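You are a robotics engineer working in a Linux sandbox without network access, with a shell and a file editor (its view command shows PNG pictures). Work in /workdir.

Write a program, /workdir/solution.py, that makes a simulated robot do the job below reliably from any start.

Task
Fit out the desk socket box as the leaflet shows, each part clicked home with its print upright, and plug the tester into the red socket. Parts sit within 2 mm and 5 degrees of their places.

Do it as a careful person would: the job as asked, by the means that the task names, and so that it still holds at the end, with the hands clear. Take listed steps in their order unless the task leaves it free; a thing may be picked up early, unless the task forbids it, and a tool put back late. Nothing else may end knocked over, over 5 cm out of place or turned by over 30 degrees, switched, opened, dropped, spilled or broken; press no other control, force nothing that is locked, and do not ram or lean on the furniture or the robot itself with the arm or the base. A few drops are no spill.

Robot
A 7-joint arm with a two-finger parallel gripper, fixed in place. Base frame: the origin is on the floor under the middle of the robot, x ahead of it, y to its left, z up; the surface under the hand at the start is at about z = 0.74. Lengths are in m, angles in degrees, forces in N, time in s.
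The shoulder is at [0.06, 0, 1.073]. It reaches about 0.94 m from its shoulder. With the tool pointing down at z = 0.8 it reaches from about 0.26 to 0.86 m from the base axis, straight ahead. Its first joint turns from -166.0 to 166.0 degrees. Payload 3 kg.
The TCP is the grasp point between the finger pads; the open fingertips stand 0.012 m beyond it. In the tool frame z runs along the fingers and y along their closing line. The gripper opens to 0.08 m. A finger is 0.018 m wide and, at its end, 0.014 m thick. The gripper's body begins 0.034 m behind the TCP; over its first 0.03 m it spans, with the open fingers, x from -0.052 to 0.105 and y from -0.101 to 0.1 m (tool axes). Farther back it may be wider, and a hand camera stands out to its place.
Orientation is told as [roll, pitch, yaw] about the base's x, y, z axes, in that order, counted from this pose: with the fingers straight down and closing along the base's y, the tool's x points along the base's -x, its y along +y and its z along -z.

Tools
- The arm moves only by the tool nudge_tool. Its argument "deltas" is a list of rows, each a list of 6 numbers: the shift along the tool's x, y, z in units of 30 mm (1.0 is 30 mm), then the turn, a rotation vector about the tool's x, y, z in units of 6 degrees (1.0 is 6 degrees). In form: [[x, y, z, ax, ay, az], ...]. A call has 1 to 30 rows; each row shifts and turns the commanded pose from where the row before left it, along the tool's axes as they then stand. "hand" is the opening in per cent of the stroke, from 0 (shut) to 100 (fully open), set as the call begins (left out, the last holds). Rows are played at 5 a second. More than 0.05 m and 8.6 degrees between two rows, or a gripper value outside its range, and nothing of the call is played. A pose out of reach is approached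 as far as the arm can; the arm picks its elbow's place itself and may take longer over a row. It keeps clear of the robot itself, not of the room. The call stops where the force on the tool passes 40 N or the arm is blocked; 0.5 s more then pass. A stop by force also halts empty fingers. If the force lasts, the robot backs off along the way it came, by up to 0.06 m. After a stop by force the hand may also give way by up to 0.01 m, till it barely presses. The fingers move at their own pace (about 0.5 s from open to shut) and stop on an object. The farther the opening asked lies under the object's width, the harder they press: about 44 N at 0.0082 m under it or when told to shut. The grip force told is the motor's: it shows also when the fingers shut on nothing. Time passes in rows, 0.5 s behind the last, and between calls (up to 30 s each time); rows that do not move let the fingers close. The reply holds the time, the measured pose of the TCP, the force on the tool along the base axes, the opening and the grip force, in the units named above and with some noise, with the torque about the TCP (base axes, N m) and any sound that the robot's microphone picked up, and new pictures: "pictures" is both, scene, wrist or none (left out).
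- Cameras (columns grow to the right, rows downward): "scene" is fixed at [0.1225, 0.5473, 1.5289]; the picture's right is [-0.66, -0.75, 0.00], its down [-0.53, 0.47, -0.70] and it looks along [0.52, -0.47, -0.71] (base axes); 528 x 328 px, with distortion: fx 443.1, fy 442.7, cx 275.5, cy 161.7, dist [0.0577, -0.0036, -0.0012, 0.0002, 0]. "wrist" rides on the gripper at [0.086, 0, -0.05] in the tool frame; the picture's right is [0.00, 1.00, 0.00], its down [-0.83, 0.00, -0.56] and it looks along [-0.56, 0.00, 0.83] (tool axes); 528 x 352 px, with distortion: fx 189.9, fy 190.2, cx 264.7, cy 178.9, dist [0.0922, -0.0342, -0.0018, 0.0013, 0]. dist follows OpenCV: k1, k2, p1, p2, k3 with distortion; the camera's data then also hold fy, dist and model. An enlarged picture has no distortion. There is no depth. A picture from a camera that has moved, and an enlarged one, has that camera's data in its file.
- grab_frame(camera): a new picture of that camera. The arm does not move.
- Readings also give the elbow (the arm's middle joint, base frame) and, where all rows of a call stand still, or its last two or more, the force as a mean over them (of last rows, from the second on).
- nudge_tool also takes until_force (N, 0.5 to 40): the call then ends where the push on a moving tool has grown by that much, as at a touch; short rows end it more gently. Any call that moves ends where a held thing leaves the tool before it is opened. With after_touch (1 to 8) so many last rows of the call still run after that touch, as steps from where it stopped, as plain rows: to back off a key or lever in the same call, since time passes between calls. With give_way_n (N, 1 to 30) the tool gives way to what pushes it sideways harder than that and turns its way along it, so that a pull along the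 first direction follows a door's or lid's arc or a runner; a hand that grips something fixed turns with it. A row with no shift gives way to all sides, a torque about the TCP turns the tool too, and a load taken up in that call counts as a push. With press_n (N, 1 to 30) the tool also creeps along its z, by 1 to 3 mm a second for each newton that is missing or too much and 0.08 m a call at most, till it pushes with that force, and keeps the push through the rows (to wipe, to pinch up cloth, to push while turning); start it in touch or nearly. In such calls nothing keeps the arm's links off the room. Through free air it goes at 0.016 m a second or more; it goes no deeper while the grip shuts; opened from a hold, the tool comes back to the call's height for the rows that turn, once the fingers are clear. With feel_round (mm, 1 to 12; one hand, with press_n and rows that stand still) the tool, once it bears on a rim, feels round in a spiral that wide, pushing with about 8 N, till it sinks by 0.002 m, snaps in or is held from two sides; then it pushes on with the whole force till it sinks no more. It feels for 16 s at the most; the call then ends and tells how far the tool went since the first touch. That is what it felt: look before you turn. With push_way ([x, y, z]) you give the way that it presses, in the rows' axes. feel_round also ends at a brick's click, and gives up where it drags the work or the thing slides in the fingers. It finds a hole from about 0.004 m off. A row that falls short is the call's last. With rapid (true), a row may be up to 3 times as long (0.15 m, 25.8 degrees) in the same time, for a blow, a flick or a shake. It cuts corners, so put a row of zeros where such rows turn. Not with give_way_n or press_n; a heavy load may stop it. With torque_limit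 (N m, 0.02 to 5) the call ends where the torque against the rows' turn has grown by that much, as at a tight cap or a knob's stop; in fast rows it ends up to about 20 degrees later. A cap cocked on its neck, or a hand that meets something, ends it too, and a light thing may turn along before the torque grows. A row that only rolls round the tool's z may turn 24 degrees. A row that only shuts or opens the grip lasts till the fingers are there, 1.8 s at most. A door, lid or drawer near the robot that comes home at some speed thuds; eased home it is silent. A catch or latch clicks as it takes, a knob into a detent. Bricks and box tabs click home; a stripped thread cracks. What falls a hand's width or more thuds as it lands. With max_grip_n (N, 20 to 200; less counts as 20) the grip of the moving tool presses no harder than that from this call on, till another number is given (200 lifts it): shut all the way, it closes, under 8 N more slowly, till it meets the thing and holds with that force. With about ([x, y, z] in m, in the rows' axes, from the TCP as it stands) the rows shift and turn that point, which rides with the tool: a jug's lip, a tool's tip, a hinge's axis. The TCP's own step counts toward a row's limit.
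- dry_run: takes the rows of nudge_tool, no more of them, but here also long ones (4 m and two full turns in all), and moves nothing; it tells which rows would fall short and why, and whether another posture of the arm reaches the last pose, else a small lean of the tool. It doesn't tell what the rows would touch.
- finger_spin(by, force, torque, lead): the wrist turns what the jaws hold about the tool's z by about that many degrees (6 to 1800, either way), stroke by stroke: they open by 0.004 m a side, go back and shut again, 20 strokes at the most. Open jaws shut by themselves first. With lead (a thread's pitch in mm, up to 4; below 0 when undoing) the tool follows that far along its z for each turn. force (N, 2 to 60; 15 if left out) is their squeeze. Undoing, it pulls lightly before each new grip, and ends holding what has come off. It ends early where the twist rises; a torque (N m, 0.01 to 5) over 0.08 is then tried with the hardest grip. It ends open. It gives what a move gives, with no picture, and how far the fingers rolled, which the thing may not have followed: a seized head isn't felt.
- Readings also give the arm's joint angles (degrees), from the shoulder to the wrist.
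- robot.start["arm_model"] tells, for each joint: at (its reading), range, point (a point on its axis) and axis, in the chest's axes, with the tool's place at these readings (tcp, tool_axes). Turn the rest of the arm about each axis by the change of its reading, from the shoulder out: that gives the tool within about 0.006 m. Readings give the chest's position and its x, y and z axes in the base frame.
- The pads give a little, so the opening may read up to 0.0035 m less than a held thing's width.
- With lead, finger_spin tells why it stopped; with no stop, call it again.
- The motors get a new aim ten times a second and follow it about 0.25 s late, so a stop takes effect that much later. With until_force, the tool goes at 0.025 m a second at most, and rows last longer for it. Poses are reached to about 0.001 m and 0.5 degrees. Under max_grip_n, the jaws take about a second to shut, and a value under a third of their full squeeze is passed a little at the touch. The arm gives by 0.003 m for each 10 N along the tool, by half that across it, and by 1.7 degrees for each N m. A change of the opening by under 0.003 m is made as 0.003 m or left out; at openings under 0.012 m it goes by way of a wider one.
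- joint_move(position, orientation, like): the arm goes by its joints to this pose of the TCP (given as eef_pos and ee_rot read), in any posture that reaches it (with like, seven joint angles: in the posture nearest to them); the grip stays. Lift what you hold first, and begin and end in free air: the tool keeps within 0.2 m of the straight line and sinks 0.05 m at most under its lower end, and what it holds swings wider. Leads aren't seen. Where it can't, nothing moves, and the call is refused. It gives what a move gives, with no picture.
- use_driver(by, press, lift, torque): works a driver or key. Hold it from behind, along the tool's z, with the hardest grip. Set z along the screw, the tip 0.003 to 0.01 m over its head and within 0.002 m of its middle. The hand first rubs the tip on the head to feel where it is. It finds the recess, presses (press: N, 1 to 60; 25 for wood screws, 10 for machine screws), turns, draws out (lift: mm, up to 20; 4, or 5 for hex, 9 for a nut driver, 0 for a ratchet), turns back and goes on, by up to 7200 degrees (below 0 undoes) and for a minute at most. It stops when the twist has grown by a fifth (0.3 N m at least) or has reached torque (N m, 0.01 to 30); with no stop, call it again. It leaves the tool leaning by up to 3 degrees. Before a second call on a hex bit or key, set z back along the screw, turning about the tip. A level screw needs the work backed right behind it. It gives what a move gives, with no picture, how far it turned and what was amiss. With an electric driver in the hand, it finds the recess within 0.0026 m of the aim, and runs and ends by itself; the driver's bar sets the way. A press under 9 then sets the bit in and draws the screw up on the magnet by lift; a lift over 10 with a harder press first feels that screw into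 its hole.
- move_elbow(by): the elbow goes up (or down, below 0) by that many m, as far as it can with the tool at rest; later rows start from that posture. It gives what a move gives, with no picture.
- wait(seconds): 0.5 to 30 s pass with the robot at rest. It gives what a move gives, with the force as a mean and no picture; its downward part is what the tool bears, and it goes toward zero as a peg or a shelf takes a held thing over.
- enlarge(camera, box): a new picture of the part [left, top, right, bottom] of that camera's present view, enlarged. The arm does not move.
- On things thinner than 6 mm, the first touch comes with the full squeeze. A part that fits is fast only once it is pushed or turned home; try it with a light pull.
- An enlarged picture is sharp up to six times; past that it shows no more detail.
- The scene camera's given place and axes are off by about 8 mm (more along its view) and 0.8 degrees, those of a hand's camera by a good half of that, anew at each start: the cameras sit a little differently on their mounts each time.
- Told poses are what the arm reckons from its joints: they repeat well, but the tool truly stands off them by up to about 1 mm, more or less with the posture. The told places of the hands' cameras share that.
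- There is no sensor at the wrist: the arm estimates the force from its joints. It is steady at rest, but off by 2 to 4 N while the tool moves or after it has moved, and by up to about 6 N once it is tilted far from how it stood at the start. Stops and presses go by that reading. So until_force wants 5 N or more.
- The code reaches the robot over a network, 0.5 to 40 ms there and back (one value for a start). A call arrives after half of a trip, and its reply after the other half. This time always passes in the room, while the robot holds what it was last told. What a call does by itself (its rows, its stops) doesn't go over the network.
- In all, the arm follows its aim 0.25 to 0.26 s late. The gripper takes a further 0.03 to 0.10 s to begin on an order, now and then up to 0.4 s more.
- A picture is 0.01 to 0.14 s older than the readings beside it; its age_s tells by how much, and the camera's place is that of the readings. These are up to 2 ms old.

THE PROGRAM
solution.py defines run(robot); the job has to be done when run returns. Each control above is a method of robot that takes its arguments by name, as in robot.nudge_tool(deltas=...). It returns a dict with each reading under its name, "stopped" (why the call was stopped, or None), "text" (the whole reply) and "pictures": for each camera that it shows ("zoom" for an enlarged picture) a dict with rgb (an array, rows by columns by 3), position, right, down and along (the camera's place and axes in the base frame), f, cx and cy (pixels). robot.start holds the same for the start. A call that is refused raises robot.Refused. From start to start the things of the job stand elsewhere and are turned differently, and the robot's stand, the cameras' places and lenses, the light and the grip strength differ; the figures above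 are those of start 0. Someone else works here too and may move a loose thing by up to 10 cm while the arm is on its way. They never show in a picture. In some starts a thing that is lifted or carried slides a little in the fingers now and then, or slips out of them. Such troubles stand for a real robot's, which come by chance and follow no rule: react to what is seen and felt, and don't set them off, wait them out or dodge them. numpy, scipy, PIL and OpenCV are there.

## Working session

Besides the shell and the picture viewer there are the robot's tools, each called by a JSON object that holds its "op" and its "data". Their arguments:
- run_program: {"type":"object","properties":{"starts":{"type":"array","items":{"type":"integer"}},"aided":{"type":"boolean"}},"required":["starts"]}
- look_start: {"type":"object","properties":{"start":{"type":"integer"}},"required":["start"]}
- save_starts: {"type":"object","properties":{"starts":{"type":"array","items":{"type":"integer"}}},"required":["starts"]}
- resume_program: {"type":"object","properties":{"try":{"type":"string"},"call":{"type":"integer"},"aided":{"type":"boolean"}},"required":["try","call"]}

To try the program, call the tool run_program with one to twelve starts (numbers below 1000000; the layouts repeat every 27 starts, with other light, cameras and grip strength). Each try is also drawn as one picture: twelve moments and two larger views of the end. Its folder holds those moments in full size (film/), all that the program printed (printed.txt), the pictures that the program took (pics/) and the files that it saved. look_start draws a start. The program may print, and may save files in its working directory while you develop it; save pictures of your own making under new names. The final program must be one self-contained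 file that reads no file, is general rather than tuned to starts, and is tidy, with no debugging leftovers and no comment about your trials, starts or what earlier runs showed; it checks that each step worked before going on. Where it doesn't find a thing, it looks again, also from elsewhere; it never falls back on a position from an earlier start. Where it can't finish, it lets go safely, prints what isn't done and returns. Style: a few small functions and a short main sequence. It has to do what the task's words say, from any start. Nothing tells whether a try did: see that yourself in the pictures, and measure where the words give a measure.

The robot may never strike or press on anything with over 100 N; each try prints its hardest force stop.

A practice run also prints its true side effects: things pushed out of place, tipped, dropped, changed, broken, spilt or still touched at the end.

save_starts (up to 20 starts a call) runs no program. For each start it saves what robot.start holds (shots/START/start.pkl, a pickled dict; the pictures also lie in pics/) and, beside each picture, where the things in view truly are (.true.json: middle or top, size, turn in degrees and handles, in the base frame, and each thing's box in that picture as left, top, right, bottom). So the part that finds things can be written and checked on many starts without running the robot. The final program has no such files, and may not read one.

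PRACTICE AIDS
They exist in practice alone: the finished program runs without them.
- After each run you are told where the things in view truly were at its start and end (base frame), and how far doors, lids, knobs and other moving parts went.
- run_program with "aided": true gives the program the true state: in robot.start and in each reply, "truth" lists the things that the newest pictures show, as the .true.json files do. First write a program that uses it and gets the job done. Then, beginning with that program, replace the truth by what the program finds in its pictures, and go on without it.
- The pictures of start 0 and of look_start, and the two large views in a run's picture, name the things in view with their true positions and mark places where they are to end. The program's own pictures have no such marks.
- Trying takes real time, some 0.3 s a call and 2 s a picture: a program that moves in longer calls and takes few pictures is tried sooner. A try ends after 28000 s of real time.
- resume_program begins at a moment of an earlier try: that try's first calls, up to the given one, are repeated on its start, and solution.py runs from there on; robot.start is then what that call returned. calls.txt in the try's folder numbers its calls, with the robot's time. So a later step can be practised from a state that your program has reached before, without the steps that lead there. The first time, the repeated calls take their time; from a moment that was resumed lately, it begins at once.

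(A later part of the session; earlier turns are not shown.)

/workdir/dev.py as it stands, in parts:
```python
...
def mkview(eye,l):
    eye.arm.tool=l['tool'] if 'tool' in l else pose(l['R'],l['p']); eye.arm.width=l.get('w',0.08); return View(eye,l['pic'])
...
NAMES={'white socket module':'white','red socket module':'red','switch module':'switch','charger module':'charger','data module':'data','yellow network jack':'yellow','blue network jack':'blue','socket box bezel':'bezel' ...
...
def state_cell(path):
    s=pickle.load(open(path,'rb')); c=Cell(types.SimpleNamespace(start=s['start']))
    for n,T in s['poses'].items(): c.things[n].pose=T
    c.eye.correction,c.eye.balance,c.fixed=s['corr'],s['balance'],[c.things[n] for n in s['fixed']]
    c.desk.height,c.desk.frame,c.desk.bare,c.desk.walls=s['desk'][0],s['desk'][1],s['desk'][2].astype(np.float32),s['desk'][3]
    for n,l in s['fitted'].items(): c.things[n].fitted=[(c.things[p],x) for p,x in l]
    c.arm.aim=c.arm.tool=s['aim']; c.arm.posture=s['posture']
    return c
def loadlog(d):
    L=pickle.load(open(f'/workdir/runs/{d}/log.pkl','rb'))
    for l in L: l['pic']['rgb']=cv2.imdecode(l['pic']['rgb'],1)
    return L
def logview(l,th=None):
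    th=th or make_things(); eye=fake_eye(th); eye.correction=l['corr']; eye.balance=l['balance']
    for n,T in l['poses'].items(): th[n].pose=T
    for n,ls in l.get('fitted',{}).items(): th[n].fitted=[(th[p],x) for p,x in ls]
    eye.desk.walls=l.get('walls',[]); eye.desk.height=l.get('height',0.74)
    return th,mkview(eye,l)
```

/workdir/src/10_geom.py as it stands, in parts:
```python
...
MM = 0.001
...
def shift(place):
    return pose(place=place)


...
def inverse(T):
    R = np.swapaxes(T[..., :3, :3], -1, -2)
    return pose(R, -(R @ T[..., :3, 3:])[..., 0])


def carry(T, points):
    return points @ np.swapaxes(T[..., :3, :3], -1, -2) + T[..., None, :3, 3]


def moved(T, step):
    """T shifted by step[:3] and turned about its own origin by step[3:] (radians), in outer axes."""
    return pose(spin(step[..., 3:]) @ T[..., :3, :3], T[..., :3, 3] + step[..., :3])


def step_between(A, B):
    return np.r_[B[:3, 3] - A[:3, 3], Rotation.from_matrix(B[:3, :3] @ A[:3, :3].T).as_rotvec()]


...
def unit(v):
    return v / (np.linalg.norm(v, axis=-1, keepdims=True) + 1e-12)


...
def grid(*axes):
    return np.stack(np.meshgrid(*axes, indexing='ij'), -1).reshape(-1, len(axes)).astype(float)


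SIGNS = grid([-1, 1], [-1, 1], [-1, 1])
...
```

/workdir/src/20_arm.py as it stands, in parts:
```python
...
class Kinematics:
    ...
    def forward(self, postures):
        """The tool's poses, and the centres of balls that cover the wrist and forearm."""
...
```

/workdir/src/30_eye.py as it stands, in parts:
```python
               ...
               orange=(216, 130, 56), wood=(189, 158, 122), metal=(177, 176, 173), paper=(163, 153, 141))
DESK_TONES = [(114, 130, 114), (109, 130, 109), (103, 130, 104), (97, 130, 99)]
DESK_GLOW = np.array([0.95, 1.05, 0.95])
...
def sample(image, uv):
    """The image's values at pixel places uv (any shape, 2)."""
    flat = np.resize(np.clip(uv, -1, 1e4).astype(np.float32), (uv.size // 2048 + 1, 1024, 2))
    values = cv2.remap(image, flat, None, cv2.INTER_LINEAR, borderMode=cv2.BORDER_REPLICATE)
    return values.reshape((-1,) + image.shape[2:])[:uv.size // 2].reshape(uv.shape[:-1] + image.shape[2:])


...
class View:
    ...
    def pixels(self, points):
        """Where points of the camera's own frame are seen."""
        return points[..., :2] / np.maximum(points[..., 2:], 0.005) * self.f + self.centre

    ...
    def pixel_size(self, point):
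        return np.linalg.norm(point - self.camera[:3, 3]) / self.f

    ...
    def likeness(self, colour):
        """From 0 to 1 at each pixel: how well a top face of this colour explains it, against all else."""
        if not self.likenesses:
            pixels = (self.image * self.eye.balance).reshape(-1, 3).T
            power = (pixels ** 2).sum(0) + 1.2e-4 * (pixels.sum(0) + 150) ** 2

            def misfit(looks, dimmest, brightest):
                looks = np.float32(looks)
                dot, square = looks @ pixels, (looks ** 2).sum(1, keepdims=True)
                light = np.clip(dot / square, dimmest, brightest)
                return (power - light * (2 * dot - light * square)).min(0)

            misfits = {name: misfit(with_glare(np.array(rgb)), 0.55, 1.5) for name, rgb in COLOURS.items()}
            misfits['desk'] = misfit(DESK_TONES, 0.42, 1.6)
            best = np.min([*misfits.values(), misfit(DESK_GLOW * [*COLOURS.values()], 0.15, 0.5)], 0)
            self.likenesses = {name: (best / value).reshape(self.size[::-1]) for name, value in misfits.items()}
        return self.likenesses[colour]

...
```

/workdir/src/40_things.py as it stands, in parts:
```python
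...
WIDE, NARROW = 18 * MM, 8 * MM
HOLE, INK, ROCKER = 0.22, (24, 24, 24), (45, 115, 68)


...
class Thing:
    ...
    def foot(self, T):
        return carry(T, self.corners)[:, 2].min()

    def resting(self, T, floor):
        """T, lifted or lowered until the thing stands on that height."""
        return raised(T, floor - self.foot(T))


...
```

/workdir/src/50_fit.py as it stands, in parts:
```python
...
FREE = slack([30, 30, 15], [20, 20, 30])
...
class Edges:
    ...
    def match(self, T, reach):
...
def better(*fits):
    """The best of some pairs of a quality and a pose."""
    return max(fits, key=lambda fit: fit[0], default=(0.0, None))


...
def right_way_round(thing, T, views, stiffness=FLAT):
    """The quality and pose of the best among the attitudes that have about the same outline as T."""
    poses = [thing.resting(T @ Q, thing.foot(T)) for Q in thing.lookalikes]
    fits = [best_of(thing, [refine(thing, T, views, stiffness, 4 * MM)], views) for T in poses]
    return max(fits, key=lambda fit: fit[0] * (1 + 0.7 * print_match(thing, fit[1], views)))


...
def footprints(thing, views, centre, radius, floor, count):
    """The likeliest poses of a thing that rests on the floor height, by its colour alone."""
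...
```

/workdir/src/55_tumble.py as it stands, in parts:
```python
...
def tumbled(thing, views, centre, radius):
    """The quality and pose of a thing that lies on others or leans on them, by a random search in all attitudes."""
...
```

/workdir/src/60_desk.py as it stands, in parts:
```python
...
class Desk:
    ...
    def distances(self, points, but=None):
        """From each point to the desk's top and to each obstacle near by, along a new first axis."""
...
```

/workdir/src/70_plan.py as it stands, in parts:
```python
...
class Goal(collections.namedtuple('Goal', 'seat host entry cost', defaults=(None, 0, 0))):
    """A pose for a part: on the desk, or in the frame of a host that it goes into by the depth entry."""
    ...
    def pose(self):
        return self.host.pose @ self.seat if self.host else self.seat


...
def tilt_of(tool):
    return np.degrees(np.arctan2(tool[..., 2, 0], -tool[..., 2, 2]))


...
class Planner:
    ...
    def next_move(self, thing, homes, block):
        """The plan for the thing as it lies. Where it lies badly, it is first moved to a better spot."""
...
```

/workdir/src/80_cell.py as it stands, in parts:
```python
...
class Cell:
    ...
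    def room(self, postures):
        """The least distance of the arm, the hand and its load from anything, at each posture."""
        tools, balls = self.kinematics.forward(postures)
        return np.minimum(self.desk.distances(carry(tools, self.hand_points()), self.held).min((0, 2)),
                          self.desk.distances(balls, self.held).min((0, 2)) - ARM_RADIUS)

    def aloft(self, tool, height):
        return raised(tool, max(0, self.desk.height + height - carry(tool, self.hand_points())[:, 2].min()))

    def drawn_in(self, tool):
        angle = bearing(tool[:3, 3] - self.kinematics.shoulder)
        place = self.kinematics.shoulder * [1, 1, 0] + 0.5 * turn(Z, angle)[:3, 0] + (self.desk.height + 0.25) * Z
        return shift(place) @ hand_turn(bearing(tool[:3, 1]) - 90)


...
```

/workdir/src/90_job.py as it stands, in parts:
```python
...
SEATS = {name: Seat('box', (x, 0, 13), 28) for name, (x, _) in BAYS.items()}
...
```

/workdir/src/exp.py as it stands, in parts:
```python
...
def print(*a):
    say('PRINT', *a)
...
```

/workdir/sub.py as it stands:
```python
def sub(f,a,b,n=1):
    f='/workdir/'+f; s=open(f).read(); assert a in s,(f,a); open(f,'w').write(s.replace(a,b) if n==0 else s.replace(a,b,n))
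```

```bash
cd /workdir; cat src/exp.py src/x2.py; cat sm.sh tr.sh; cat t18.py; ls runs | tail -30
```

```text
# ======== dev harness
import pickle, sys, time, traceback, os
LOG, OUT, CALLS, TRUTH = [], [], [0], {}
_NAMES = {'white socket module': 'white', 'red socket module': 'red', 'switch module': 'switch', 'charger module': 'charger', 'data module': 'data', 'yellow network jack': 'yellow', 'blue network jack': 'blue', 'socket box bezel': 'bezel', 'socket tester': 'tester'}
CELL = [None]
def say(*a):
    OUT.append(__import__('re').sub(r' +', ' ', f'[{CALLS[0]}] ' + ' '.join(str(x) for x in a)).replace('[ ', '[').replace(' ]', ']'))
def _stack():
    f, names = sys._getframe(2), []
    while f and f.f_code.co_name != 'run':
        if not f.f_code.co_name.startswith(('_', '<')): names.append(f.f_code.co_name)
        f = f.f_back
    return '/'.join(names[::-1])
class _Robot:
    def __init__(self, robot, start):
        self._r, self.start, self.Refused = robot, start, robot.Refused
    def __getattr__(self, name):
        def _call(**kw):
            CALLS[0] += 1
            try: r = getattr(self._r, name)(**kw)
            except self.Refused as e:
                CALLS[0] -= 1; say('REFUSED', name, np.round(CELL[0].arm.posture), CELL[0].arm.tool[:3, 3].round(3), {k: np.round(v, 3) for k, v in kw.items()}, str(e)[:60]); raise
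            for t in r.get('truth') or []:
                TRUTH[_NAMES.get(t['name'], t['name'])] = t
            c = CELL[0]
            if name == 'enlarge':
                p = dict(r['pictures']['zoom']); p['rgb'] = cv2.imencode('.png', p['rgb'])[1]
                LOG.append(dict(call=CALLS[0], tag=_stack().replace('close_up/', ''), pic=p, tool=c.arm.tool, w=c.arm.width, truth=r.get('truth'), corr=c.eye.correction.copy(), balance=c.eye.balance, poses={n: t.pose for n, t in c.things.items()}, held=c.held and c.held.name, grip=c.grip, walls=c.desk.walls, height=c.desk.height, fitted={n: [(_key(p), x) for p, x in t.fitted] for n, t in c.things.items()}))
                say('  pic', len(LOG) - 1, _stack().replace('close_up/', '').split('/')[-3])
            else:
                T = told_pose(r); e = step_between(c.arm.aim, T) if name == 'nudge_tool' else np.zeros(6)
                say('   ', _stack().replace('do_step/', '').replace('fit/', '').replace('carry_out/', '').replace('prepare/', '').replace('/glide', ''), 't%.0f' % r['time_s'], (T[:3, 3] * 1000).round(1), 'err', (e[:3] * 1000).round(1), np.degrees(e[3:]).round(2), 'F', np.round(r['force'], 1), 'w%.1f' % (r['grip_width'] * 1000), r.get('heard') or '', (r['stopped'] or '')[:60])
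            return r
        return _call
def _err(name, T=None):
    c = CELL[0]; th = __import__('copy').copy(c.things[name])
    if T is not None: th.pose = T
    if th.pose is None: return f'{name}:None'
    if name not in TRUTH: return f'{name}:{(th.pose[:3, 3] * 1000).round(1)}'
    t = TRUTH[name]; mid = carry(th.pose, ((th.corners.min(0) + th.corners.max(0)) / 2)[None])[0]
    return f"{name}: d{((mid - t['centre']) * 1000).round(1)} tilt {np.degrees(np.arccos(np.clip(th.pose[2, 2], -1, 1))):.1f}/{t['tilt']} yaw {bearing(th.pose[:3, 0]):.1f}/{t['yaw']} z {t['centre'][2]}"
def _key(thing): return [n for n, t in CELL[0].things.items() if t is thing][0]
def _wrap(name, after):
    f = globals()[name]
    def _g(*a, **k):
        t = time.process_time(); r = f(*a, **k); say(name, after(r, *a), '(%.1fs)' % (time.process_time() - t)); return r
    globals()[name] = _g
def _state(label):
    c = CELL[0]
    pickle.dump(dict(call=CALLS[0], poses={n: t.pose for n, t in c.things.items()}, corr=c.eye.correction, balance=c.eye.balance, desk=(c.desk.height, c.desk.frame, c.desk.bare.astype(np.float16), c.desk.walls), fitted={n: [(_key(p), x) for p, x in t.fitted] for n, t in c.things.items()}, fixed=[_key(t) for t in c.fixed], aim=c.arm.aim, posture=c.arm.posture, start=START[0]), open(f'state_{label}.pkl', 'wb'))
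START, _Q = [None], [0]
_quality = quality
def quality(*a):
    _Q[0] = _quality(*a); return _Q[0]
_wrap('measure_box', lambda r, c, v: f"{_err('box')} yaw {bearing(c.things['box'].pose[:3, 0]):.2f} corr {(step_between(np.eye(4), c.eye.correction) * 1000).round(1)}")
_wrap('find_loose', lambda r, c, things, *a: ' | '.join(_err(_key(t)) for t in things))
_wrap('inspect', lambda r, c, t: _err(_key(t)) + ' q%.2f' % _quality.__call__(t, t.pose, [VIEW[0]]))
_wrap('measure', lambda r, t, *a: _err(_key(t), r[1]) + ' q%.2f' % r[0] + f' moved {(step_between(t.pose, r[1])[:3] * 1000).round(1)}')
_wrap('hunt', lambda r, c, t, *a: _err(_key(t)))
_wrap('tumbled', lambda r, t, *a: _err(_key(t), r[1]) + ' q%.2f' % r[0])
_wrap('check_hold', lambda r, c: _err(_key(c.held)) + f' grip {(c.grip[:3, 3] * 1000).round(1)} q{_quality(c.held, c.held.pose, [VIEW[0]]):.2f}')
VIEW = [None]
_enl = Eye.enlarge
def _enlarge(self, *a):
    VIEW[0] = _enl(self, *a); return VIEW[0]
Eye.enlarge = _enlarge
_next = Planner.next_move
def _next_move(self, thing, *a):
    t = time.process_time(); p = _next(self, thing, *a); A, B = thing.pose @ p.grip, p.goal.pose @ p.grip
    say('plan', thing.name, 'cost %.1f' % p.cost, 'grip', (p.grip[:3, 3] * 1000).round(1), 'span %.0f skew %d' % (p.span * 1000, p.skew), 'tilts %.0f %.0f' % (tilt_of(A), tilt_of(B)), 'goal', p.goal.pose[:3, 3].round(3), '(%.1fs)' % (time.process_time() - t)); return p
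Planner.next_move = _next_move
_print = print
def print(*a):
    say('PRINT', *a)
_fit = fit
def fit(cell, name):
    if cell.things[name] in cell.fixed: return True
    _state(name); say('==== fit', name)
    if name == os.environ.get('X', STOP): raise SystemExit
    return _fit(cell, name)
_Cell, _run = Cell, run
RESUME, STOP = None, None
def Cell(robot):
    c = CELL[0] = _Cell(robot)
    if RESUME:
        s = RESUME
        for n, T in s['poses'].items(): c.things[n].pose = T
        c.eye.correction, c.eye.balance, c.fixed = s['corr'], s['balance'], [c.things[n] for n in s['fixed']]
        c.desk.height, c.desk.frame, c.desk.bare, c.desk.walls = s['desk'][0], s['desk'][1], s['desk'][2].astype(np.float32), s['desk'][3]
        for n, l in s['fitted'].items(): c.things[n].fitted = [(c.things[p], x) for p, x in l]
        c.arm.read(robot._r.start); c.arm.aim = s['aim']; CALLS[0] = s['call']
        globals().update(find_box=lambda c: None, measure_box=lambda c, v: None)
        real = survey
        def _skip(*a): globals()['survey'] = real
        globals()['survey'] = _skip
    return c
def run(robot):
    global RESUME
    np.set_printoptions(precision=4, suppress=True, linewidth=200)
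    if robot.start['time_s'] > 1: RESUME = pickle.load(open('/workdir/resume.pkl', 'rb'))
    START[0] = RESUME['start'] if RESUME else dict(robot.start)
    t0 = time.time()
    try:
        _run(_Robot(robot, START[0]))
    except SystemExit:
        pass
    except Exception:
        say(traceback.format_exc()); _print(traceback.format_exc()[-70:])
    finally:
        say('real %.0f cpu %.0f' % (time.time() - t0, time.process_time()))
        pickle.dump(LOG, open('log.pkl', 'wb')); open('trace.txt', 'w').write('\n'.join(OUT) + '\n')
_line_up, _DROPPED, _RNG = line_up, set(), [None]
def line_up(cell, goal):
    arm = cell.arm
    _RNG[0] = rng = _RNG[0] or np.random.default_rng(int(abs(START[0]['eef_pos'][0]) * 1e4) + SEED)
    key = (cell.held.name, goal.host and goal.host.name)
    if goal.host and key not in _DROPPED:
        _DROPPED.add(key)
        if rng.random() < (0.3 if goal.host.name == 'wooden block' else 0.7):
            travel(cell, shift([*rng.normal(0, 0.016, 2), 0]) @ over(goal, cell.grip, rng.uniform(0.02, 0.04)))
            say('PRINT DROP', *key); arm.grip(0.08 if arm.width > 0.04 else 0.05); arm.glide(raised(arm.aim, 0.02))
            raise Setback('dropped')
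    return _line_up(cell, goal)
SEED = 0
#!/bin/bash
# sm.sh NNN : setbacks and endings of a batch
for d in /workdir/runs/$1_start*; do echo "--- $(basename $d) picks $(grep -c ' plan ' $d/trace.txt) wiggles $(grep -c 'wiggle' $d/trace.txt) refused $(grep -c REFUSED $d/trace.txt) $(tail -1 $d/trace.txt)"; grep -hE "PRINT|Error|^Setback|[a-z]\.Setback" $d/trace.txt | sed -E 's/PRINT (Setback: )?//; s/; the commanded pose.*//; s/the arm was stopped: (stopped in row [0-9]+: )?//' | cut -c1-90 | head -${2:-12} | grep -v "^\[[0-9]*\] dropped" | sed -E "s/ (socket|module|jack|wooden)//g; s/the //g" | tr "\n" " "; echo; done
#!/bin/bash
# tr.sh run_startK from to : compact trace between two calls
awk -v a=$2 -v b=$3 '{n=substr($1,2)+0; if(n>=a&&n<=b) print}' /workdir/runs/$1/trace.txt | grep -v "settle\|find_loose (" | sed -E 's/ err \[[^]]*\] \[[^]]*\]//; s/locate\/inspect\/next_viewpoint\/reach_any/view/; s/stopped in row [0-9]+: //; s/ \([0-9.]+s\)$//' | sed "s#move_on/##; s#travel/reach#travel#" | cut -c1-${4:-130}
# tumbled on logged views: t18.py "[(run,name,[pics])]"
from dev import *
import sys
def trial(run,name,pics,radius=0.14,L=None):
    L=L or loadlog(run); th,v=logview(L[pics[0]]); V=[mkview(v.eye,L[k]) for k in pics]; t=th[name]; t.pose=None
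    tr=[x for k in pics for x in L[k]['truth'] if NAMES.get(x['name'])==name][0]
    c=np.array(tr['centre'])+[0.02,-0.02,0]; t0=time.time(); q,T=tumbled(t,V,c,radius); dt=time.time()-t0
    qf,Tf=search(t,V,c,radius,v.eye.desk.height)
    mid=carry(T,((t.corners.min(0)+t.corners.max(0))/2)[None])[0]
    print(run,name,pics,'q%.2f flat%.2f'%(q,qf),'d',((mid-tr['centre'])*1000).round(0),'tilt %.0f/%d'%(np.degrees(np.arccos(T[2,2])),tr['tilt']),'%.0fs'%dt,flush=True)
    t.pose=T; return t,V
if __name__=='__main__':
    ims=[]
    for a in eval(sys.argv[1]):
        t,V=trial(*a); ims+=[overlay(v,[t]) for v in V]
    sheet([cv2.resize(i,None,fx=0.8,fy=0.8,interpolation=cv2.INTER_AREA) for i in ims],3)
011_start2
012_start0
013_start0
014_start0
015_start1
015_start2
015_start4
015_start5
016_start0
016_start2
016_start6
017_start1
017_start3
017_start4
017_start5
017_start7
017_start9
018_start4
019_start10
019_start11
019_start12
019_start13
019_start3
019_start9
020_start14
020_start15
020_start16
020_start17
020_start18
020_start19
```

```bash
cd /workdir; ./sm.sh 020 40; cat dev.py
```

```text
--- 020_start14 picks 26 wiggles 2 refused 0 [776] real 811 cpu 96
[100] DROP data box [187] DROP charger box [273] DROP switch block [305] DROP switch box [337] switch is other way round. [681] DROP tester red [776] All parts are home, and tester is plugged in. 
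--- 020_start15 picks 35 wiggles 4 refused 0 [1094] real 1172 cpu 137
[38] DROP red box [99] DROP white box [188] DROP data box [306] DROP charger box [426] DROP switch box [518] yellow is other way round. [637] blue is other way round. [692] DROP blue data [776] DROP bezel box [802] held thing left tool [846] bezel did not click. [891] bezel does not go into box. [923] bezel is not in fingers as it was taken. [968] bezel did not click. [1094] All parts are home, and tester is plugged in. 
--- 020_start16 picks 32 wiggles 0 refused 0 [926] real 988 cpu 110
[100] DROP data box [130] data did not come up with hand. [187] DROP charger block [245] DROP switch block [301] DROP switch box [417] DROP yellow data [552] blue is other way round. [606] DROP blue data [629] fingers met something on way to blue. [716] DROP bezel box [738] bezel is not where it was. [808] bezel did not click. [851] DROP tester block [926] All parts are home, and tester is plugged in. 
--- 020_start17 picks 31 wiggles 1 refused 0 [922] real 1086 cpu 216
[38] DROP red box [98] DROP white box [153] DROP data box [356] DROP switch block [416] DROP switch box [527] DROP yellow block [561] DROP yellow data [676] DROP blue data [818] DROP bezel box [840] bezel is not where it was. [860] bezel is not where it was. [880] bezel is not where it was. [896] there is no way to take bezel. [906] there is no way to take bezel. [912] there is no way to take bezel. [918] there is no way to take bezel. [921] a step of leaflet cannot be finished. [922] Not fitted: bezel, tester. 
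--- 020_start18 picks 12 wiggles 3 refused 0 [431] real 467 cpu 70
[28] red is not where it was. [124] DROP data box [255] DROP charger box [313] DROP switch block [367] DROP switch box [386] switch is not where it seemed to be. [392] switch is not where it seemed to be. [392] switch is not to be seen. [409] switch is not where it seemed to be. [409] switch is not to be seen. [418] switch is not where it seemed to be. [418] switch is not to be seen. [427] switch is not where it seemed to be. [427] switch is not to be seen. [430] a step of leaflet cannot be finished. [431] Not fitted: switch, yellow, blue, bezel, tester. 
--- 020_start19 picks 45 wiggles 0 refused 0 [960] real 1004 cpu 159
[35] DROP red box [96] DROP white box [160] DROP data box [176] there is no clear way for arm. [183] there is no clear way for arm. [190] there is no clear way for arm. [197] there is no clear way for arm. [204] there is no clear way for arm. [211] there is no clear way for arm. [218] there is no clear way for arm. [265] DROP charger block [297] DROP charger box [352] switch is not where it was. [433] there is no clear way for arm. [440] there is no clear way for arm. [447] there is no clear way for arm. [454] there is no clear way for arm. [461] there is no clear way for arm. [468] there is no clear way for arm. [475] there is no clear way for arm. [482] there is no clear way for arm. [489] there is no clear way for arm. [496] there is no clear way for arm. [677] DROP blue data [796] DROP bezel box [869] bezel did not click. [960] All parts are home, and tester is plugged in. 
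# dev helpers: offline views from logs, overlays
import pickle, time, json, glob, types, numpy as np, cv2
src=''.join(open(f).read() for f in sorted(glob.glob('/workdir/src/[0-9][0-9]_*.py')))
exec(compile(src,'sol','exec'))
np.set_printoptions(precision=3,suppress=True,linewidth=200)
def fake_eye(things):
    e=Eye.__new__(Eye); e.desk=Desk(things.values()); e.correction=np.eye(4); e.balance=np.ones(3,np.float32); e.arm=types.SimpleNamespace(tool=np.eye(4),width=0.08); return e
def mkview(eye,l):
    eye.arm.tool=l['tool'] if 'tool' in l else pose(l['R'],l['p']); eye.arm.width=l.get('w',0.08); return View(eye,l['pic'])
def overlay(view,things,scale=1,poses=None):
    im=np.ascontiguousarray(np.clip(view.image,0,255).astype(np.uint8)[:352,:,::-1])
    im=cv2.resize(im,None,fx=scale,fy=scale,interpolation=cv2.INTER_CUBIC)
    for k,t in enumerate(things):
        T=t.pose if poses is None else poses[k]
        if T is None: continue
        e=Edges(view,t,T,np.zeros(3))
        if not len(e.model): continue
        s=e.support(T)
        for p,o in zip(view.project(carry(T,e.model[:,0])),s):
            cv2.circle(im,tuple(np.int32(((p+0.5)*scale-0.5)*16)),12,(255,0,255) if o>0.5 else (255,255,0),-1,cv2.LINE_AA,4)
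    out=np.zeros((int(352*scale),int(528*scale),3),np.uint8); out[:im.shape[0],:im.shape[1]]=im[:out.shape[0],:out.shape[1]]
    return out
def sheet(ims,cols,out='/workdir/tmp/m.png'):
    ims=list(ims)
    while len(ims)%cols: ims.append(ims[0]*0)
    cv2.imwrite(out,np.vstack([np.hstack(ims[k:k+cols]) for k in range(0,len(ims),cols)]))
NAMES={'white socket module':'white','red socket module':'red','switch module':'switch','charger module':'charger','data module':'data','yellow network jack':'yellow','blue network jack':'blue','socket box bezel':'bezel','socket tester':'tester'}
def truth_pose(th,t):
    n=NAMES[t['name']]; T=shift(t['centre'])@turn(Z,t['yaw'])
    if t['tilt']>45: T=T@(turn(X,90)@shift([0,0,0.0095]) if n=='tester' else turn(Y,-90))
    if n=='switch': T=T@shift([0,0,-0.001])
    return n,T
def load(run,s,far=True):
    L=pickle.load(open(f'/workdir/runs/{run}_start{s}/log.pkl','rb'))
    th=make_things(); eye=fake_eye(th); V=[mkview(eye,l) for l in L]; eye.balance_on_desk(V[0]); box=th['box']
    C=V[0].camera; c=C[:3,3]+C[:3,2]*0.5
    q,T=search(box,[V[0]],c,0.35,0.74); q2,box.pose=search(box,[V[1]],T[:3,3],0.02,0.74)
    for k in range(3,7): calibrate(box,V[1:k])
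    calibrate(box,V[1:6])
    return L,th,eye,V
def state_cell(path):
    s=pickle.load(open(path,'rb')); c=Cell(types.SimpleNamespace(start=s['start']))
    for n,T in s['poses'].items(): c.things[n].pose=T
    c.eye.correction,c.eye.balance,c.fixed=s['corr'],s['balance'],[c.things[n] for n in s['fixed']]
    c.desk.height,c.desk.frame,c.desk.bare,c.desk.walls=s['desk'][0],s['desk'][1],s['desk'][2].astype(np.float32),s['desk'][3]
    for n,l in s['fitted'].items(): c.things[n].fitted=[(c.things[p],x) for p,x in l]
    c.arm.aim=c.arm.tool=s['aim']; c.arm.posture=s['posture']
    return c
def loadlog(d):
    L=pickle.load(open(f'/workdir/runs/{d}/log.pkl','rb'))
    for l in L: l['pic']['rgb']=cv2.imdecode(l['pic']['rgb'],1)
    return L
def logview(l,th=None):
    th=th or make_things(); eye=fake_eye(th); eye.correction=l['corr']; eye.balance=l['balance']
    for n,T in l['poses'].items(): th[n].pose=T
    for n,ls in l.get('fitted',{}).items(): th[n].fitted=[(th[p],x) for p,x in ls]
    eye.desk.walls=l.get('walls',[]); eye.desk.height=l.get('height',0.74)
    return th,mkview(eye,l)
```

```bash
cd /workdir; ./tr.sh 020_start19 158 185 170; echo; ./tr.sh 020_start19 425 442 170
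```

```text
[158] line_up/travel/straight/follow t243 [620.2 413. 868.] F [-0.5 0.5 -2.6] w44.6 
[159] line_up/travel/swing t248 [497.6 495.6 868.] F [0.2 -0.4 -0.8] w44.6 
[160] line_up/travel/straight/follow t249 [498.4 495.4 843.6] F [0.9 -1.6 -1.3] w44.6 
[160] PRINT DROP data module box
[161] line_up/grip t250 [498. 495.4 843.5] F [0.8 -0.7 -1.1] w79.7 
[162] line_up/follow t251 [497.8 495.1 863.2] F [0.2 0.6 -1.] w79.7 
[162] PRINT Setback: dropped.
[163] recover/grip t252 [498. 495.3 863.6] F [0.3 0.8 -0.9] w0.0 
[164] recover/let_go/follow t253 [498. 495.4 863.5] F [0.3 0.8 -0.9] w0.0 
[165] recover/let_go/grip t254 [498. 495.3 863.5] F [0.3 0.7 -0.8] w9.9 
[166] recover/let_go/follow t255 [497.7 495.4 904.3] F [-0.2 0.7 -1.3] w9.9 
[167] locate/hunt/look_round/reach_any/reach/swing t258 [506.6 506. 988.3] F [0.5 0.3 -1.8] w9.9 
[168] pic 39 look_round
[169] locate/hunt/look_round/reach_any/reach/swing t262 [553.9 461.2 979.] F [1.1 0.5 -2.3] w9.9 
[170] pic 40 look_round
[171] locate/hunt/look_round/reach_any/reach/swing t267 [457. 546.3 979.2] F [-0.4 -1.4 -1.] w9.9 
[172] pic 41 look_round
[172] tumbled data: d[-1. -0.2 0.1] tilt 50.8/50 yaw -25.9/-26.0 z 0.798 q0.85
[172] hunt data: d[-1. -0.2 0.1] tilt 50.8/50 yaw -25.9/-26.0 z 0.798
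[173] view/reach/swing t274 [510.1 508.3 926.9] F [0.1 -0.6 -1.4] w9.9 
[174] pic 42 recheck
[175] pic 43 inspect
[175] inspect data: d[-1. -0.2 -0.7] tilt 50.8/50 yaw -26.0/-26.0 z 0.798 q0.84
[175] plan data module cost 1.0 grip [5. 0. 18.] span 45 skew 0 tilts 8 50 goal [0.592 0.289 0.787]
[176] take/grip t277 [509.8 508.4 926.7] F [0.1 -0.5 -1.3] w63.5 
[176] PRINT Setback: there is no clear way for the arm.
[177] recover/let_go/follow t278 [509.8 508.4 926.7] F [0.1 -0.5 -1.3] w63.5 
[178] recover/let_go/grip t279 [509.8 508.4 926.7] F [0.1 -0.5 -1.3] w73.5 
[179] recover/let_go/follow t281 [509.9 508.2 966.6] F [0.8 -0.8 -3.6] w73.5 
[180] view/reach/swing t282 [510.1 508.3 925.6] F [2.2 -0.8 -0.3] w73.5 
[181] pic 44 recheck
[182] pic 45 inspect
[182] inspect data: d[-0.9 -0.4 -0.7] tilt 50.8/50 yaw -26.0/-26.0 z 0.798 q0.85
[182] plan data module cost 1.7 grip [5. 0. 18.] span 45 skew 0 tilts 8 50 goal [0.592 0.289 0.787]
[183] take/grip t284 [510. 508.4 925.7] F [2.1 -0.9 -0.2] w63.5 
[183] PRINT Setback: there is no clear way for the arm.
[184] recover/let_go/follow t285 [510. 508.4 925.7] F [2.2 -0.9 -0.2] w63.5 
[185] recover/let_go/grip t286 [510. 508.4 925.7] F [2.1 -0.9 -0.3] w73.5 

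[425] view/reach/straight/follow t621 [372. 638.9 836.7] F [0.7 -0.3 -1.7] w54.2 
[426] view/reach/swing t622 [461.3 548.8 916.1] F [-0.3 -1.5 -2.3] w54.2 
[427] pic 98 recheck
[428] pic 99 inspect
[429] view/reach/swing t626 [486.3 470.2 916.3] F [-0.1 0.5 -1.7] w54.2 
[430] pic 100 inspect
[430] tumbled data: d[-1.5 0.1 -0.1] tilt 59.0/59 yaw 2.0/2.0 z 0.798 q0.89
[431] view/reach/swing t634 [456.5 511.4 917.1] F [0. 0.5 -1.1] w54.2 
[432] pic 101 inspect
[432] inspect data: d[-1.5 0.2 -0.] tilt 59.0/59 yaw 1.9/2.0 z 0.798 q0.82
[432] plan data module cost 0.8 grip [19.5 0. 5.] span 45 skew 0 tilts -3 50 goal [0.592 0.289 0.787]
[433] take/grip t637 [456.6 511.4 917.2] F [0.1 0.5 -1.1] w63.2 
[433] PRINT Setback: there is no clear way for the arm.
[434] recover/let_go/follow t638 [456.6 511.4 917.2] F [0.1 0.5 -1.2] w63.2 
[435] recover/let_go/grip t638 [456.6 511.4 917.2] F [0.1 0.5 -1.2] w73.2 
[436] recover/let_go/follow t640 [456.5 511.4 957.5] F [1.2 0.2 -2.3] w73.2 
[437] view/reach/swing t642 [518. 511.6 925.5] F [0.3 0.4 -3.1] w73.2 
[438] pic 102 recheck
[439] pic 103 inspect
[439] inspect data: d[-1.4 0.4 -0.5] tilt 59.0/59 yaw 1.8/2.0 z 0.798 q0.85
[439] plan data module cost 1.0 grip [19.5 0. 10.] span 45 skew 0 tilts 8 -45 goal [0.592 0.289 0.787]
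[440] take/grip t644 [518. 511.6 925.7] F [0.3 0.5 -3.1] w63.2 
[440] PRINT Setback: there is no clear way for the arm.
[441] recover/let_go/follow t645 [518. 511.6 925.7] F [0.2 0.4 -3.1] w63.2 
[442] recover/let_go/grip t646 [518. 511.6 925.7] F [0.3 0.5 -3.2] w73.2 
```

```bash
cd /workdir; cat > t21.py <<'EOF'
from dev import *
import sys
run='020_start19'
L=loadlog(run)
c=state_cell(f'/workdir/runs/{run}/state_data.pkl')
l=L[43]
for n,T in l['poses'].items(): c.things[n].pose=T
th=c.things['data']
c.arm.aim=c.arm.tool=l['tool']; c.arm.posture=c.kinematics.solve(l['tool'])[0]; print('posture',c.arm.posture)
seat=SEATS['data']; homes=[Goal(shift(np.array(seat.place)*MM),c.things['box'],seat.entry*MM)]
p=c.planner.next_move(th,homes,c.things['block'])
tool=th.pose@p.grip; up=unit(Z-tool[2,1]*tool[:3,1]); target=shift(0.05*up)@tool
print(p.cost,tilt_of(tool),tool[:3,1],tool[:3,3])
c.arm.width=p.opening
solve=c.kinematics.solve
print('pick',solve(tool),'target',solve(target))
for detour,height in itertools.product((0,1,2),(0.085,0.12,0.17)):
    here=c.arm.aim; start,end=c.aloft(here,height),c.aloft(target,height)
    between=[[],[c.drawn_in(moved(start,step_between(start,end)/2))],[c.drawn_in(start),c.drawn_in(end)]][detour]
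    P=[solve(start,c.arm.posture)[0],*(solve(T)[0] for T in between),solve(end,solve(target)[0])[0]]
    print(detour,height,end[:3,3],[None if q is None else q.round() for q in P])
    if all(q is not None for q in P):
        for a,b in zip(P,P[1:]):
            postures=np.linspace(a,b,24); path=c.kinematics.forward(postures)[0][:,:3,3]
            print('    stray %.3f'%np.linalg.norm(path-np.linspace(path[0],path[-1],24),axis=1).max(),'sink %.3f'%(min(path[[0,-1],2])-path[:,2].min()),'room',c.room(postures).min().round(3),c.room(postures)[[0,-1]])
EOF
python3 t21.py
```

```text
posture [48.562 31.351 -0.06  95.772 -0.194 52.894 88.5  ]
1.0078572515946702 7.982777972976484 [ 0.663  0.533 -0.525] [0.501 0.53  0.812]
pick (array([48.16 , 72.272, -4.425, 38.642, 16.   , 99.768, 97.5  ]), np.float64(0.17733010341276823)) target (None, inf)
0 0.085 [0.521 0.546 0.86 ] [array([49., 31., -0., 96., -0., 53., 88.]), None]
0 0.12 [0.521 0.546 0.895] [array([49., 31., -0., 96., -0., 53., 88.]), None]
0 0.17 [0.521 0.546 0.945] [array([49., 31., -0., 96., -0., 53., 88.]), None]
1 0.085 [0.521 0.546 0.86 ] [array([49., 31., -0., 96., -0., 53., 88.]), array([ 34.,  -2.,  15., 134.,   1.,  48.,  94.]), None]
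1 0.12 [0.521 0.546 0.895] [array([49., 31., -0., 96., -0., 53., 88.]), array([ 34.,  -2.,  15., 134.,   1.,  48.,  94.]), None]
1 0.17 [0.521 0.546 0.945] [array([49., 31., -0., 96., -0., 53., 88.]), array([ 34.,  -2.,  15., 134.,   1.,  48.,  94.]), None]
2 0.085 [0.521 0.546 0.86 ] [array([49., 31., -0., 96., -0., 53., 88.]), array([ 53.,  -2.,  -5., 134.,  -0.,  48.,  88.]), array([ 37.,  -2.,  13., 134.,   1.,  48., 100.]), None]
2 0.12 [0.521 0.546 0.895] [array([49., 31., -0., 96., -0., 53., 88.]), array([ 53.,  -2.,  -5., 134.,  -0.,  48.,  88.]), array([ 37.,  -2.,  13., 134.,   1.,  48., 100.]), None]
2 0.17 [0.521 0.546 0.945] [array([49., 31., -0., 96., -0., 53., 88.]), array([ 53.,  -2.,  -5., 134.,  -0.,  48.,  88.]), array([ 37.,  -2.,  13., 134.,   1.,  48., 100.]), None]
```

```bash
cd /workdir; grep -E "tumbled|hunt " runs/020_start*/trace.txt | sed 's#runs/020_##; s#/trace.txt##' | grep tumbled | cut -c1-130; ./tr.sh 020_start18 367 400 150 | grep -E "pic|tumbled|hunt |PRINT"
```

```text
start14:[112] tumbled data: d[1.7 0.2 1.5] tilt 45.4/46 yaw -34.0/-34.0 z 0.798 q0.84 (4.2s)
start14:[199] tumbled charger: d[0.7 0.7 2.1] tilt 65.1/64 yaw -43.6/-45.0 z 0.798 q0.86 (2.9s)
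start14:[285] tumbled switch: d[1.1 1.5 0.3] tilt 0.2/0 yaw -45.9/-46.0 z 0.788 q0.70 (2.7s)
start14:[693] tumbled tester: d[0.3 1.3 0.8] tilt 88.9/90 yaw 45.6/46.0 z 0.757 q0.69 (4.0s)
start15:[50] tumbled red: d[-0.9 0.8 0.1] tilt 0.4/0 yaw -87.5/92.0 z 0.801 q0.87 (3.1s)
start15:[111] tumbled white: d[-1.1 0.9 0.9] tilt 59.2/59 yaw -49.2/-49.0 z 0.798 q0.83 (3.9s)
start15:[200] tumbled data: d[-1.2 0.6 0.5] tilt 0.3/0 yaw -88.4/-88.0 z 0.801 q0.85 (4.1s)
start15:[438] tumbled switch: d[-2. -0.1 0.4] tilt 89.4/90 yaw -113.8/-92.0 z 0.791 q0.84 (2.6s)
start15:[501] tumbled yellow: d[-1. 0.2 0.8] tilt 89.8/90 yaw 24.1/143.0 z 0.747 q0.71 (1.4s)
start15:[532] tumbled yellow: d[-1.2 0.2 0.8] tilt 89.6/90 yaw 16.9/144.0 z 0.747 q0.66 (1.7s)
start15:[534] tumbled yellow: d[-1. 0.4 0.] tilt 90.5/90 yaw -30.1/144.0 z 0.747 q0.69 (2.0s)
start15:[704] tumbled blue: d[-1.8 -0. 0.9] tilt 89.6/90 yaw -92.8/-93.0 z 0.802 q0.88 (2.4s)
start15:[904] tumbled bezel: d[-1.5 0.6 -0.6] tilt 16.1/164 yaw -90.0/-90.0 z 0.794 q0.86 (2.1s)
start15:[1028] tumbled tester: d[-1.4 -0. -1.2] tilt 89.9/90 yaw 120.9/120.0 z 0.757 q0.62 (2.5s)
start15:[1030] tumbled tester: d[-1.1 0.1 -0.3] tilt 90.6/90 yaw 120.4/120.0 z 0.757 q0.67 (3.3s)
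start15:[1065] tumbled tester: d[-1.1 0.4 15.8] tilt 176.6/0 yaw 178.4/-90.0 z 0.774 q0.44 (2.7s)
start15:[1067] tumbled tester: d[-1.7 0.4 0.8] tilt 0.2/0 yaw -89.5/-90.0 z 0.774 q0.71 (3.6s)
start16:[112] tumbled data: d[0.7 -0.4 -0.8] tilt 25.2/25 yaw -86.7/-86.0 z 0.803 q0.84 (3.9s)
start16:[143] tumbled data: d[-0.3 -1.2 -1.1] tilt 30.7/30 yaw -90.6/-90.0 z 0.8 q0.88 (3.5s)
start16:[199] tumbled charger: d[0.2 -0.7 -0.7] tilt 0.6/0 yaw -95.7/-94.0 z 0.787 q0.80 (2.3s)
start16:[429] tumbled yellow: d[0.3 -2.5 0.7] tilt 55.3/59 yaw -91.5/-95.0 z 0.754 q0.75 (2.3s)
start16:[618] tumbled blue: d[-0.1 -0.6 -0.2] tilt 0.4/0 yaw -89.1/-91.0 z 0.755 q0.65 (2.1s)
start16:[638] tumbled blue: d[0.1 -1.2 0.1] tilt 1.5/0 yaw -92.2/-91.0 z 0.755 q0.70 (1.7s)
start16:[640] tumbled blue: d[-0.2 -1.1 0.1] tilt 0.2/0 yaw -91.9/-91.0 z 0.755 q0.72 (2.0s)
start16:[728] tumbled bezel: d[-0.2 -1.3 -1.2] tilt 3.4/3 yaw -90.6/-90.0 z 0.809 q0.83 (3.3s)
start17:[50] tumbled red: d[0.7 0.2 -0.4] tilt 0.6/0 yaw -42.1/138.0 z 0.801 q0.83 (4.4s)
start17:[110] tumbled white: d[1. 0.7 0.4] tilt 43.4/43 yaw -47.5/-45.0 z 0.788 q0.80 (4.0s)
start17:[539] tumbled yellow: d[-0.2 0.7 0.6] tilt 1.2/0 yaw -48.4/-45.0 z 0.755 q0.54 (2.0s)
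start17:[544] tumbled yellow: d[-0.3 0.7 1.6] tilt 0.2/0 yaw -44.4/-45.0 z 0.755 q0.71 (1.5s)
start17:[546] tumbled yellow: d[-0.4 0.8 1.2] tilt 0.1/0 yaw -44.6/-45.0 z 0.755 q0.71 (1.8s)
start17:[573] tumbled yellow: d[0.6 0.4 0.] tilt 0.6/0 yaw -45.7/-45.0 z 0.81 q0.56 (2.5s)
start17:[578] tumbled yellow: d[0.6 -0. 0.3] tilt 0.3/0 yaw -45.3/-45.0 z 0.81 q0.72 (1.8s)
start17:[830] tumbled bezel: d[0.6 0.1 -0.9] tilt 3.7/3 yaw -44.4/-45.0 z 0.809 q0.77 (3.0s)
start17:[849] tumbled bezel: d[-14.2 11.3 -4.5] tilt 37.7/49 yaw 131.7/-48.0 z 0.775 q0.48 (3.1s)
start17:[854] tumbled bezel: d[-16.7 14.8 -7.2] tilt 34.3/49 yaw -47.2/-48.0 z 0.775 q0.49 (2.3s)
start17:[856] tumbled bezel: d[-11.7 8.3 -6.5] tilt 36.1/49 yaw -47.9/-48.0 z 0.775 q0.56 (2.8s)
start17:[869] tumbled bezel: d[-1.9 -1.5 1.] tilt 39.0/49 yaw -48.3/-48.0 z 0.775 q0.58 (3.1s)
start17:[874] tumbled bezel: d[0. 0. -0.7] tilt 34.5/49 yaw -50.2/-48.0 z 0.775 q0.49 (2.2s)
start17:[876] tumbled bezel: d[-3.4 -0.3 6.8] tilt 43.2/49 yaw -51.7/-48.0 z 0.775 q0.52 (2.7s)
start17:[889] tumbled bezel: d[-0.7 -0.5 1.6] tilt 46.4/49 yaw -47.0/-48.0 z 0.775 q0.58 (3.0s)
start17:[894] tumbled bezel: d[-1.6 -1.4 1.9] tilt 35.4/49 yaw -49.4/-48.0 z 0.775 q0.50 (2.1s)
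start17:[896] tumbled bezel: d[0.2 0.8 -10.4] tilt 37.2/49 yaw -50.4/-48.0 z 0.775 q0.51 (2.6s)
start17:[904] tumbled bezel: d[1.5 1.5 3.5] tilt 35.1/49 yaw -47.6/-48.0 z 0.775 q0.52 (2.1s)
start17:[906] tumbled bezel: d[0.9 0.3 1.8] tilt 31.8/49 yaw -47.8/-48.0 z 0.775 q0.55 (2.6s)
start18:[136] tumbled data: d[-0.1 -0.2 -1.9] tilt 31.6/32 yaw -52.5/-52.0 z 0.799 q0.88 (4.3s)
start18:[267] tumbled charger: d[0.2 -0.5 -1.] tilt 44.5/44 yaw -44.8/-45.0 z 0.799 q0.85 (2.9s)
start18:[379] tumbled switch: d[-11.2 31.4 -22.5] tilt 159.9/0 yaw 134.7/-45.0 z 0.816 q0.52 (2.8s)
start18:[384] tumbled switch: d[-11.7 33.4 -18.3] tilt 81.4/0 yaw -45.3/-45.0 z 0.816 q0.48 (2.0s)
start18:[386] tumbled switch: d[-3.2 25.7 -19.3] tilt 99.0/0 yaw -43.0/-45.0 z 0.816 q0.39 (2.7s)
start19:[47] tumbled red: d[-1. -0.1 -0.1] tilt 0.6/0 yaw 131.7/-48.0 z 0.801 q0.90 (3.6s)
start19:[108] tumbled white: d[-1.6 -0.2 -0.5] tilt 0.4/0 yaw -45.0/-45.0 z 0.801 q0.89 (4.2s)
start19:[172] tumbled data: d[-1. -0.2 0.1] tilt 50.8/50 yaw -25.9/-26.0 z 0.798 q0.85 (4.1s)
start19:[277] tumbled charger: d[-1.5 0.6 -0.5] tilt 0.3/0 yaw -75.5/-75.0 z 0.787 q0.88 (2.7s)
start19:[309] tumbled charger: d[-1.1 0.4 -0.3] tilt 40.5/40 yaw -57.6/-58.0 z 0.798 q0.84 (2.8s)
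start19:[430] tumbled data: d[-1.5 0.1 -0.1] tilt 59.0/59 yaw 2.0/2.0 z 0.798 q0.89 (2.9s)
[367] PRINT DROP switch box
[369] PRINT Setback: dropped.
[375] pic 79 look_round
[377] pic 80 look_round
[379] pic 81 look_round
[379] tumbled switch: d[-11.2 31.4 -22.5] tilt 159.9/0 yaw 134.7/-45.0 z 0.816 q0.52
[379] hunt switch: d[-11.2 31.4 -22.5] tilt 159.9/0 yaw 134.7/-45.0 z 0.816
[381] pic 82 recheck
[382] pic 83 inspect
[384] pic 84 inspect
[384] tumbled switch: d[-11.7 33.4 -18.3] tilt 81.4/0 yaw -45.3/-45.0 z 0.816 q0.48
[386] pic 85 inspect
[386] tumbled switch: d[-3.2 25.7 -19.3] tilt 99.0/0 yaw -43.0/-45.0 z 0.816 q0.39
[386] PRINT Setback: the switch is not where it seemed to be.
[388] pic 86 survey
[390] pic 87 survey
[392] pic 88 survey
[392] PRINT Setback: the switch is not where it seemed to be.
[392] PRINT Setback: the switch is not to be seen.
[395] hunt switch:None
[397] pic 89 survey
[399] pic 90 survey
```

```bash
cd /workdir; cat > t22.py <<'EOF'
# benchmark of tumbled on all logged calls: t22.py runs...
from dev import *
import sys,re,multiprocessing as mp
KEY={v:k for k,v in NAMES.items()}
def cases(run):
    pics=[]; out=[]
    for line in open(f'/workdir/runs/{run}/trace.txt'):
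        m=re.match(r'\[\d+\] pic (\d+) (\w+)',line)
        if m:
            k,tag=int(m[1]),m[2]
            if pics and pics[-1][1]!=tag: pics=[]
            pics.append((k,tag))
        m=re.match(r'\[(\d+)\] tumbled (\w+):',line)
        if m: out.append((m[2],[k for k,_ in pics][-3:],pics[-1][1]))
    return out
def one(run):
    L=loadlog(run); res=[]
    for name,pics,tag in cases(run):
        th,v=logview(L[pics[-1]]); V=[mkview(v.eye,L[k]) for k in pics]; t=th[name]
        trs=[x for k in pics for x in L[k]['truth'] or [] if NAMES.get(x['name'])==name]
        if not trs: continue
        tr=trs[-1]
        if tag=='inspect': c,radius=np.array(tr['centre'])+[0.004,-0.004,0],0.02
        else: c,radius=np.array(tr['centre'])+[0.02,-0.02,0],0.12+t.half.max(); t.pose=None
        t0=time.process_time(); q,T=tumbled(t,V,c,radius); dt=time.process_time()-t0
        if T is None: res.append((False,f'{run} {name} {pics} NONE')); continue
        mid=carry(T,((t.corners.min(0)+t.corners.max(0))/2)[None])[0]; d=np.linalg.norm(mid-tr['centre'])*1000; tilt=np.degrees(np.arccos(np.clip(T[2,2],-1,1)))
        ok=d<4 and min(abs(tilt-tr['tilt']),abs(180-tilt-tr['tilt']) if t.long else 99)<5
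        res.append((ok,f"{run} {name} {pics} {tag} q{q:.2f} d{d:.0f} tilt {tilt:.0f}/{tr['tilt']} {dt:.1f}s"))
    return res
if __name__=='__main__':
    R=sum(mp.Pool(2).map(one,sys.argv[1:],1),[])
    for ok,s in R:
        if not ok: print(s)
    print(sum(ok for ok,_ in R),'of',len(R))
EOF
export OMP_NUM_THREADS=1 OPENBLAS_NUM_THREADS=1; time python3 t22.py 020_start{14,15,16,17,18,19}
```

```text
020_start15 tester [209, 210] inspect q0.44 d16 tilt 177/0 3.2s
020_start15 tester [209, 210, 211] inspect q0.46 d18 tilt 178/0 4.4s
020_start17 bezel [179, 180, 181] look_round q0.49 d18 tilt 38/49 3.9s
020_start17 bezel [183, 184] inspect q0.49 d14 tilt 33/49 2.7s
020_start17 bezel [183, 184, 185] inspect q0.55 d16 tilt 36/49 3.2s
020_start17 bezel [187, 188, 189] look_round q0.58 d3 tilt 39/49 3.8s
020_start17 bezel [191, 192] inspect q0.48 d7 tilt 38/49 2.5s
020_start17 bezel [191, 192, 193] inspect q0.54 d5 tilt 43/49 3.1s
020_start17 bezel [195, 196, 197] look_round q0.46 d1 tilt 29/49 3.8s
020_start17 bezel [199, 200] inspect q0.54 d3 tilt 32/49 2.7s
020_start17 bezel [199, 200, 201] inspect q0.52 d1 tilt 41/49 3.1s
020_start17 bezel [203, 204] inspect q0.49 d6 tilt 27/49 2.7s
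020_start17 bezel [203, 204, 205] inspect q0.54 d4 tilt 33/49 3.3s
020_start18 switch [79, 80, 81] look_round q0.51 d41 tilt 137/0 3.3s
020_start18 switch [83, 84] inspect q0.52 d39 tilt 81/0 2.4s
020_start18 switch [83, 84, 85] inspect q0.39 d37 tilt 168/0 3.4s
39 of 55
real	1m48.997s
user	3m8.397s
sys	0m8.177s
```

```bash
cd /workdir; cat > src/55_tumble.py <<'EOF'
def rough_match(thing, poses, views, span):
    """For many poses at once: how well edges lie within span of the thing's, with its colour between them."""
    sides = np.vstack([np.roll(grid([-1, 1], [-1, 1], np.linspace(-0.8, 0.8, 5)), k, 1) for k in range(3)])
    points, along = sides * thing.half, abs(sides) < 1
    flesh = thing.faces[2][1][:30] * np.c_[np.full((30, 2), 0.9), np.linspace(-0.9, 0.9, 30)]
    desk, score = views[0].eye.desk, 0
    for view in views:
        local = inverse(view.camera) @ poses
        facing = ((inverse(local)[:, None, :3, 3] - points) * sides > 0) & ~along
        weight = np.array([0, 1, 0.4])[facing.sum(2)]
        uv = view.pixels(carry(local, points))
        step = unit(view.pixels(carry(local, points + along * MM)) - uv)[..., ::-1] * [-1, 1]
        step *= max(span / view.pixel_size(poses[0, :3, 3]), 1)
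        jump = np.linalg.norm(sample(view.image, uv + step) - sample(view.image, uv - step), axis=2)
        colour = sample(view.likeness(thing.colour) - view.bare, view.pixels(carry(local, flesh)))
        score += (weight * jump / (jump + 25)).sum(1) / weight.sum(1) + 0.3 * colour.mean(1)
    inside = desk.distances(carry(poses, flesh), thing) <= 0
    return score / len(views) - 0.4 * inside.any(0).mean(1)


def scattered(thing, poses, total, shifts, sweep):
    """Round each pose a row of random ones, itself the first. Their turns move the thing's corners by about sweep."""
    steps = np.random.default_rng(len(poses)).normal(size=(len(poses), total // len(poses), 6))
    steps[:, 0] = 0
    radii = np.hypot(np.roll(thing.half, 1), np.roll(thing.half, 2))
    return poses[:, None] @ moved(np.eye(4), steps * np.r_[np.full(3, shifts), sweep / radii])


def distinct(thing, poses, count):
    """The first few poses that differ in their outlines."""
    kept = []
    for T, corners in zip(poses, carry(poses, SIGNS * thing.half)):
        if all(np.linalg.norm(corners[:, None] - other, axis=2).min(1).max() > 5 * MM for _, other in kept):
            kept.append((T, corners))
    return [T for T, _ in kept[:count]]


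def tumbled(thing, views, centre, radius):
    """The quality and pose of a thing that lies on others or leans on them, by a random search in all attitudes."""
    floors = views[0].eye.desk.height + np.array([0, 20, 40, 55]) * MM
    seeds = [T for floor in floors for T in footprints(thing, views, centre, radius, floor, 3)]
    if not seeds:
        return 0.0, None
    poses = scattered(thing, np.array(seeds), 20000, 8 * MM, 30 * MM).reshape(-1, 4, 4)
    scores = rough_match(thing, poses, views, 4 * MM)
    for span, keep in ((3, 200), (2.5, 120), (2, 60), (1.5, 40), (1, 30), (1, 20)):
        tries = scattered(thing, poses[np.argsort(-scores)[:keep]], 4000, span * MM, 1.4 * span * MM)
        scores = rough_match(thing, tries.reshape(-1, 4, 4), views, span * MM).reshape(keep, -1)
        poses, scores = tries[np.arange(keep), scores.argmax(1)], scores.max(1)
    return better(*(right_way_round(thing, T, views, FREE) for T in distinct(thing, poses[np.argsort(-scores)], 3)))


EOF
python3 - <<'EOF'
from sub import sub
sub('src/50_fit.py', """    poses = [thing.resting(T @ Q, thing.foot(T)) for Q in thing.lookalikes]
""", """    poses = [T @ Q if stiffness is FREE else thing.resting(T @ Q, thing.foot(T)) for Q in thing.lookalikes]
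""")
sub('src/30_eye.py', """            misfits['desk'] = misfit(DESK_TONES, 0.42, 1.6)
""", """            misfits['desk'] = misfit(DESK_TONES, 0.42, 1.6)
            misfits['black'] = np.minimum(misfits['black'], misfit([ROCKER], 0.55, 1.5))
""")
sub('src/30_eye.py', """DESK_TONES = [""", """HOLE, INK, ROCKER = 0.22, (24, 24, 24), (45, 115, 68)
DESK_TONES = [""")
sub('src/40_things.py', """HOLE, INK, ROCKER = 0.22, (24, 24, 24), (45, 115, 68)
""", "")
EOF
export OMP_NUM_THREADS=1 OPENBLAS_NUM_THREADS=1; time python3 t22.py 020_start{14,15,16,17,18,19}
```

```text
020_start17 white [26, 27, 28] look_round q0.61 d22 tilt 146/43 5.2s
020_start18 switch [83, 84] inspect q0.48 d38 tilt 90/0 2.3s
53 of 55
real	1m47.659s
user	3m7.696s
sys	0m7.822s
```

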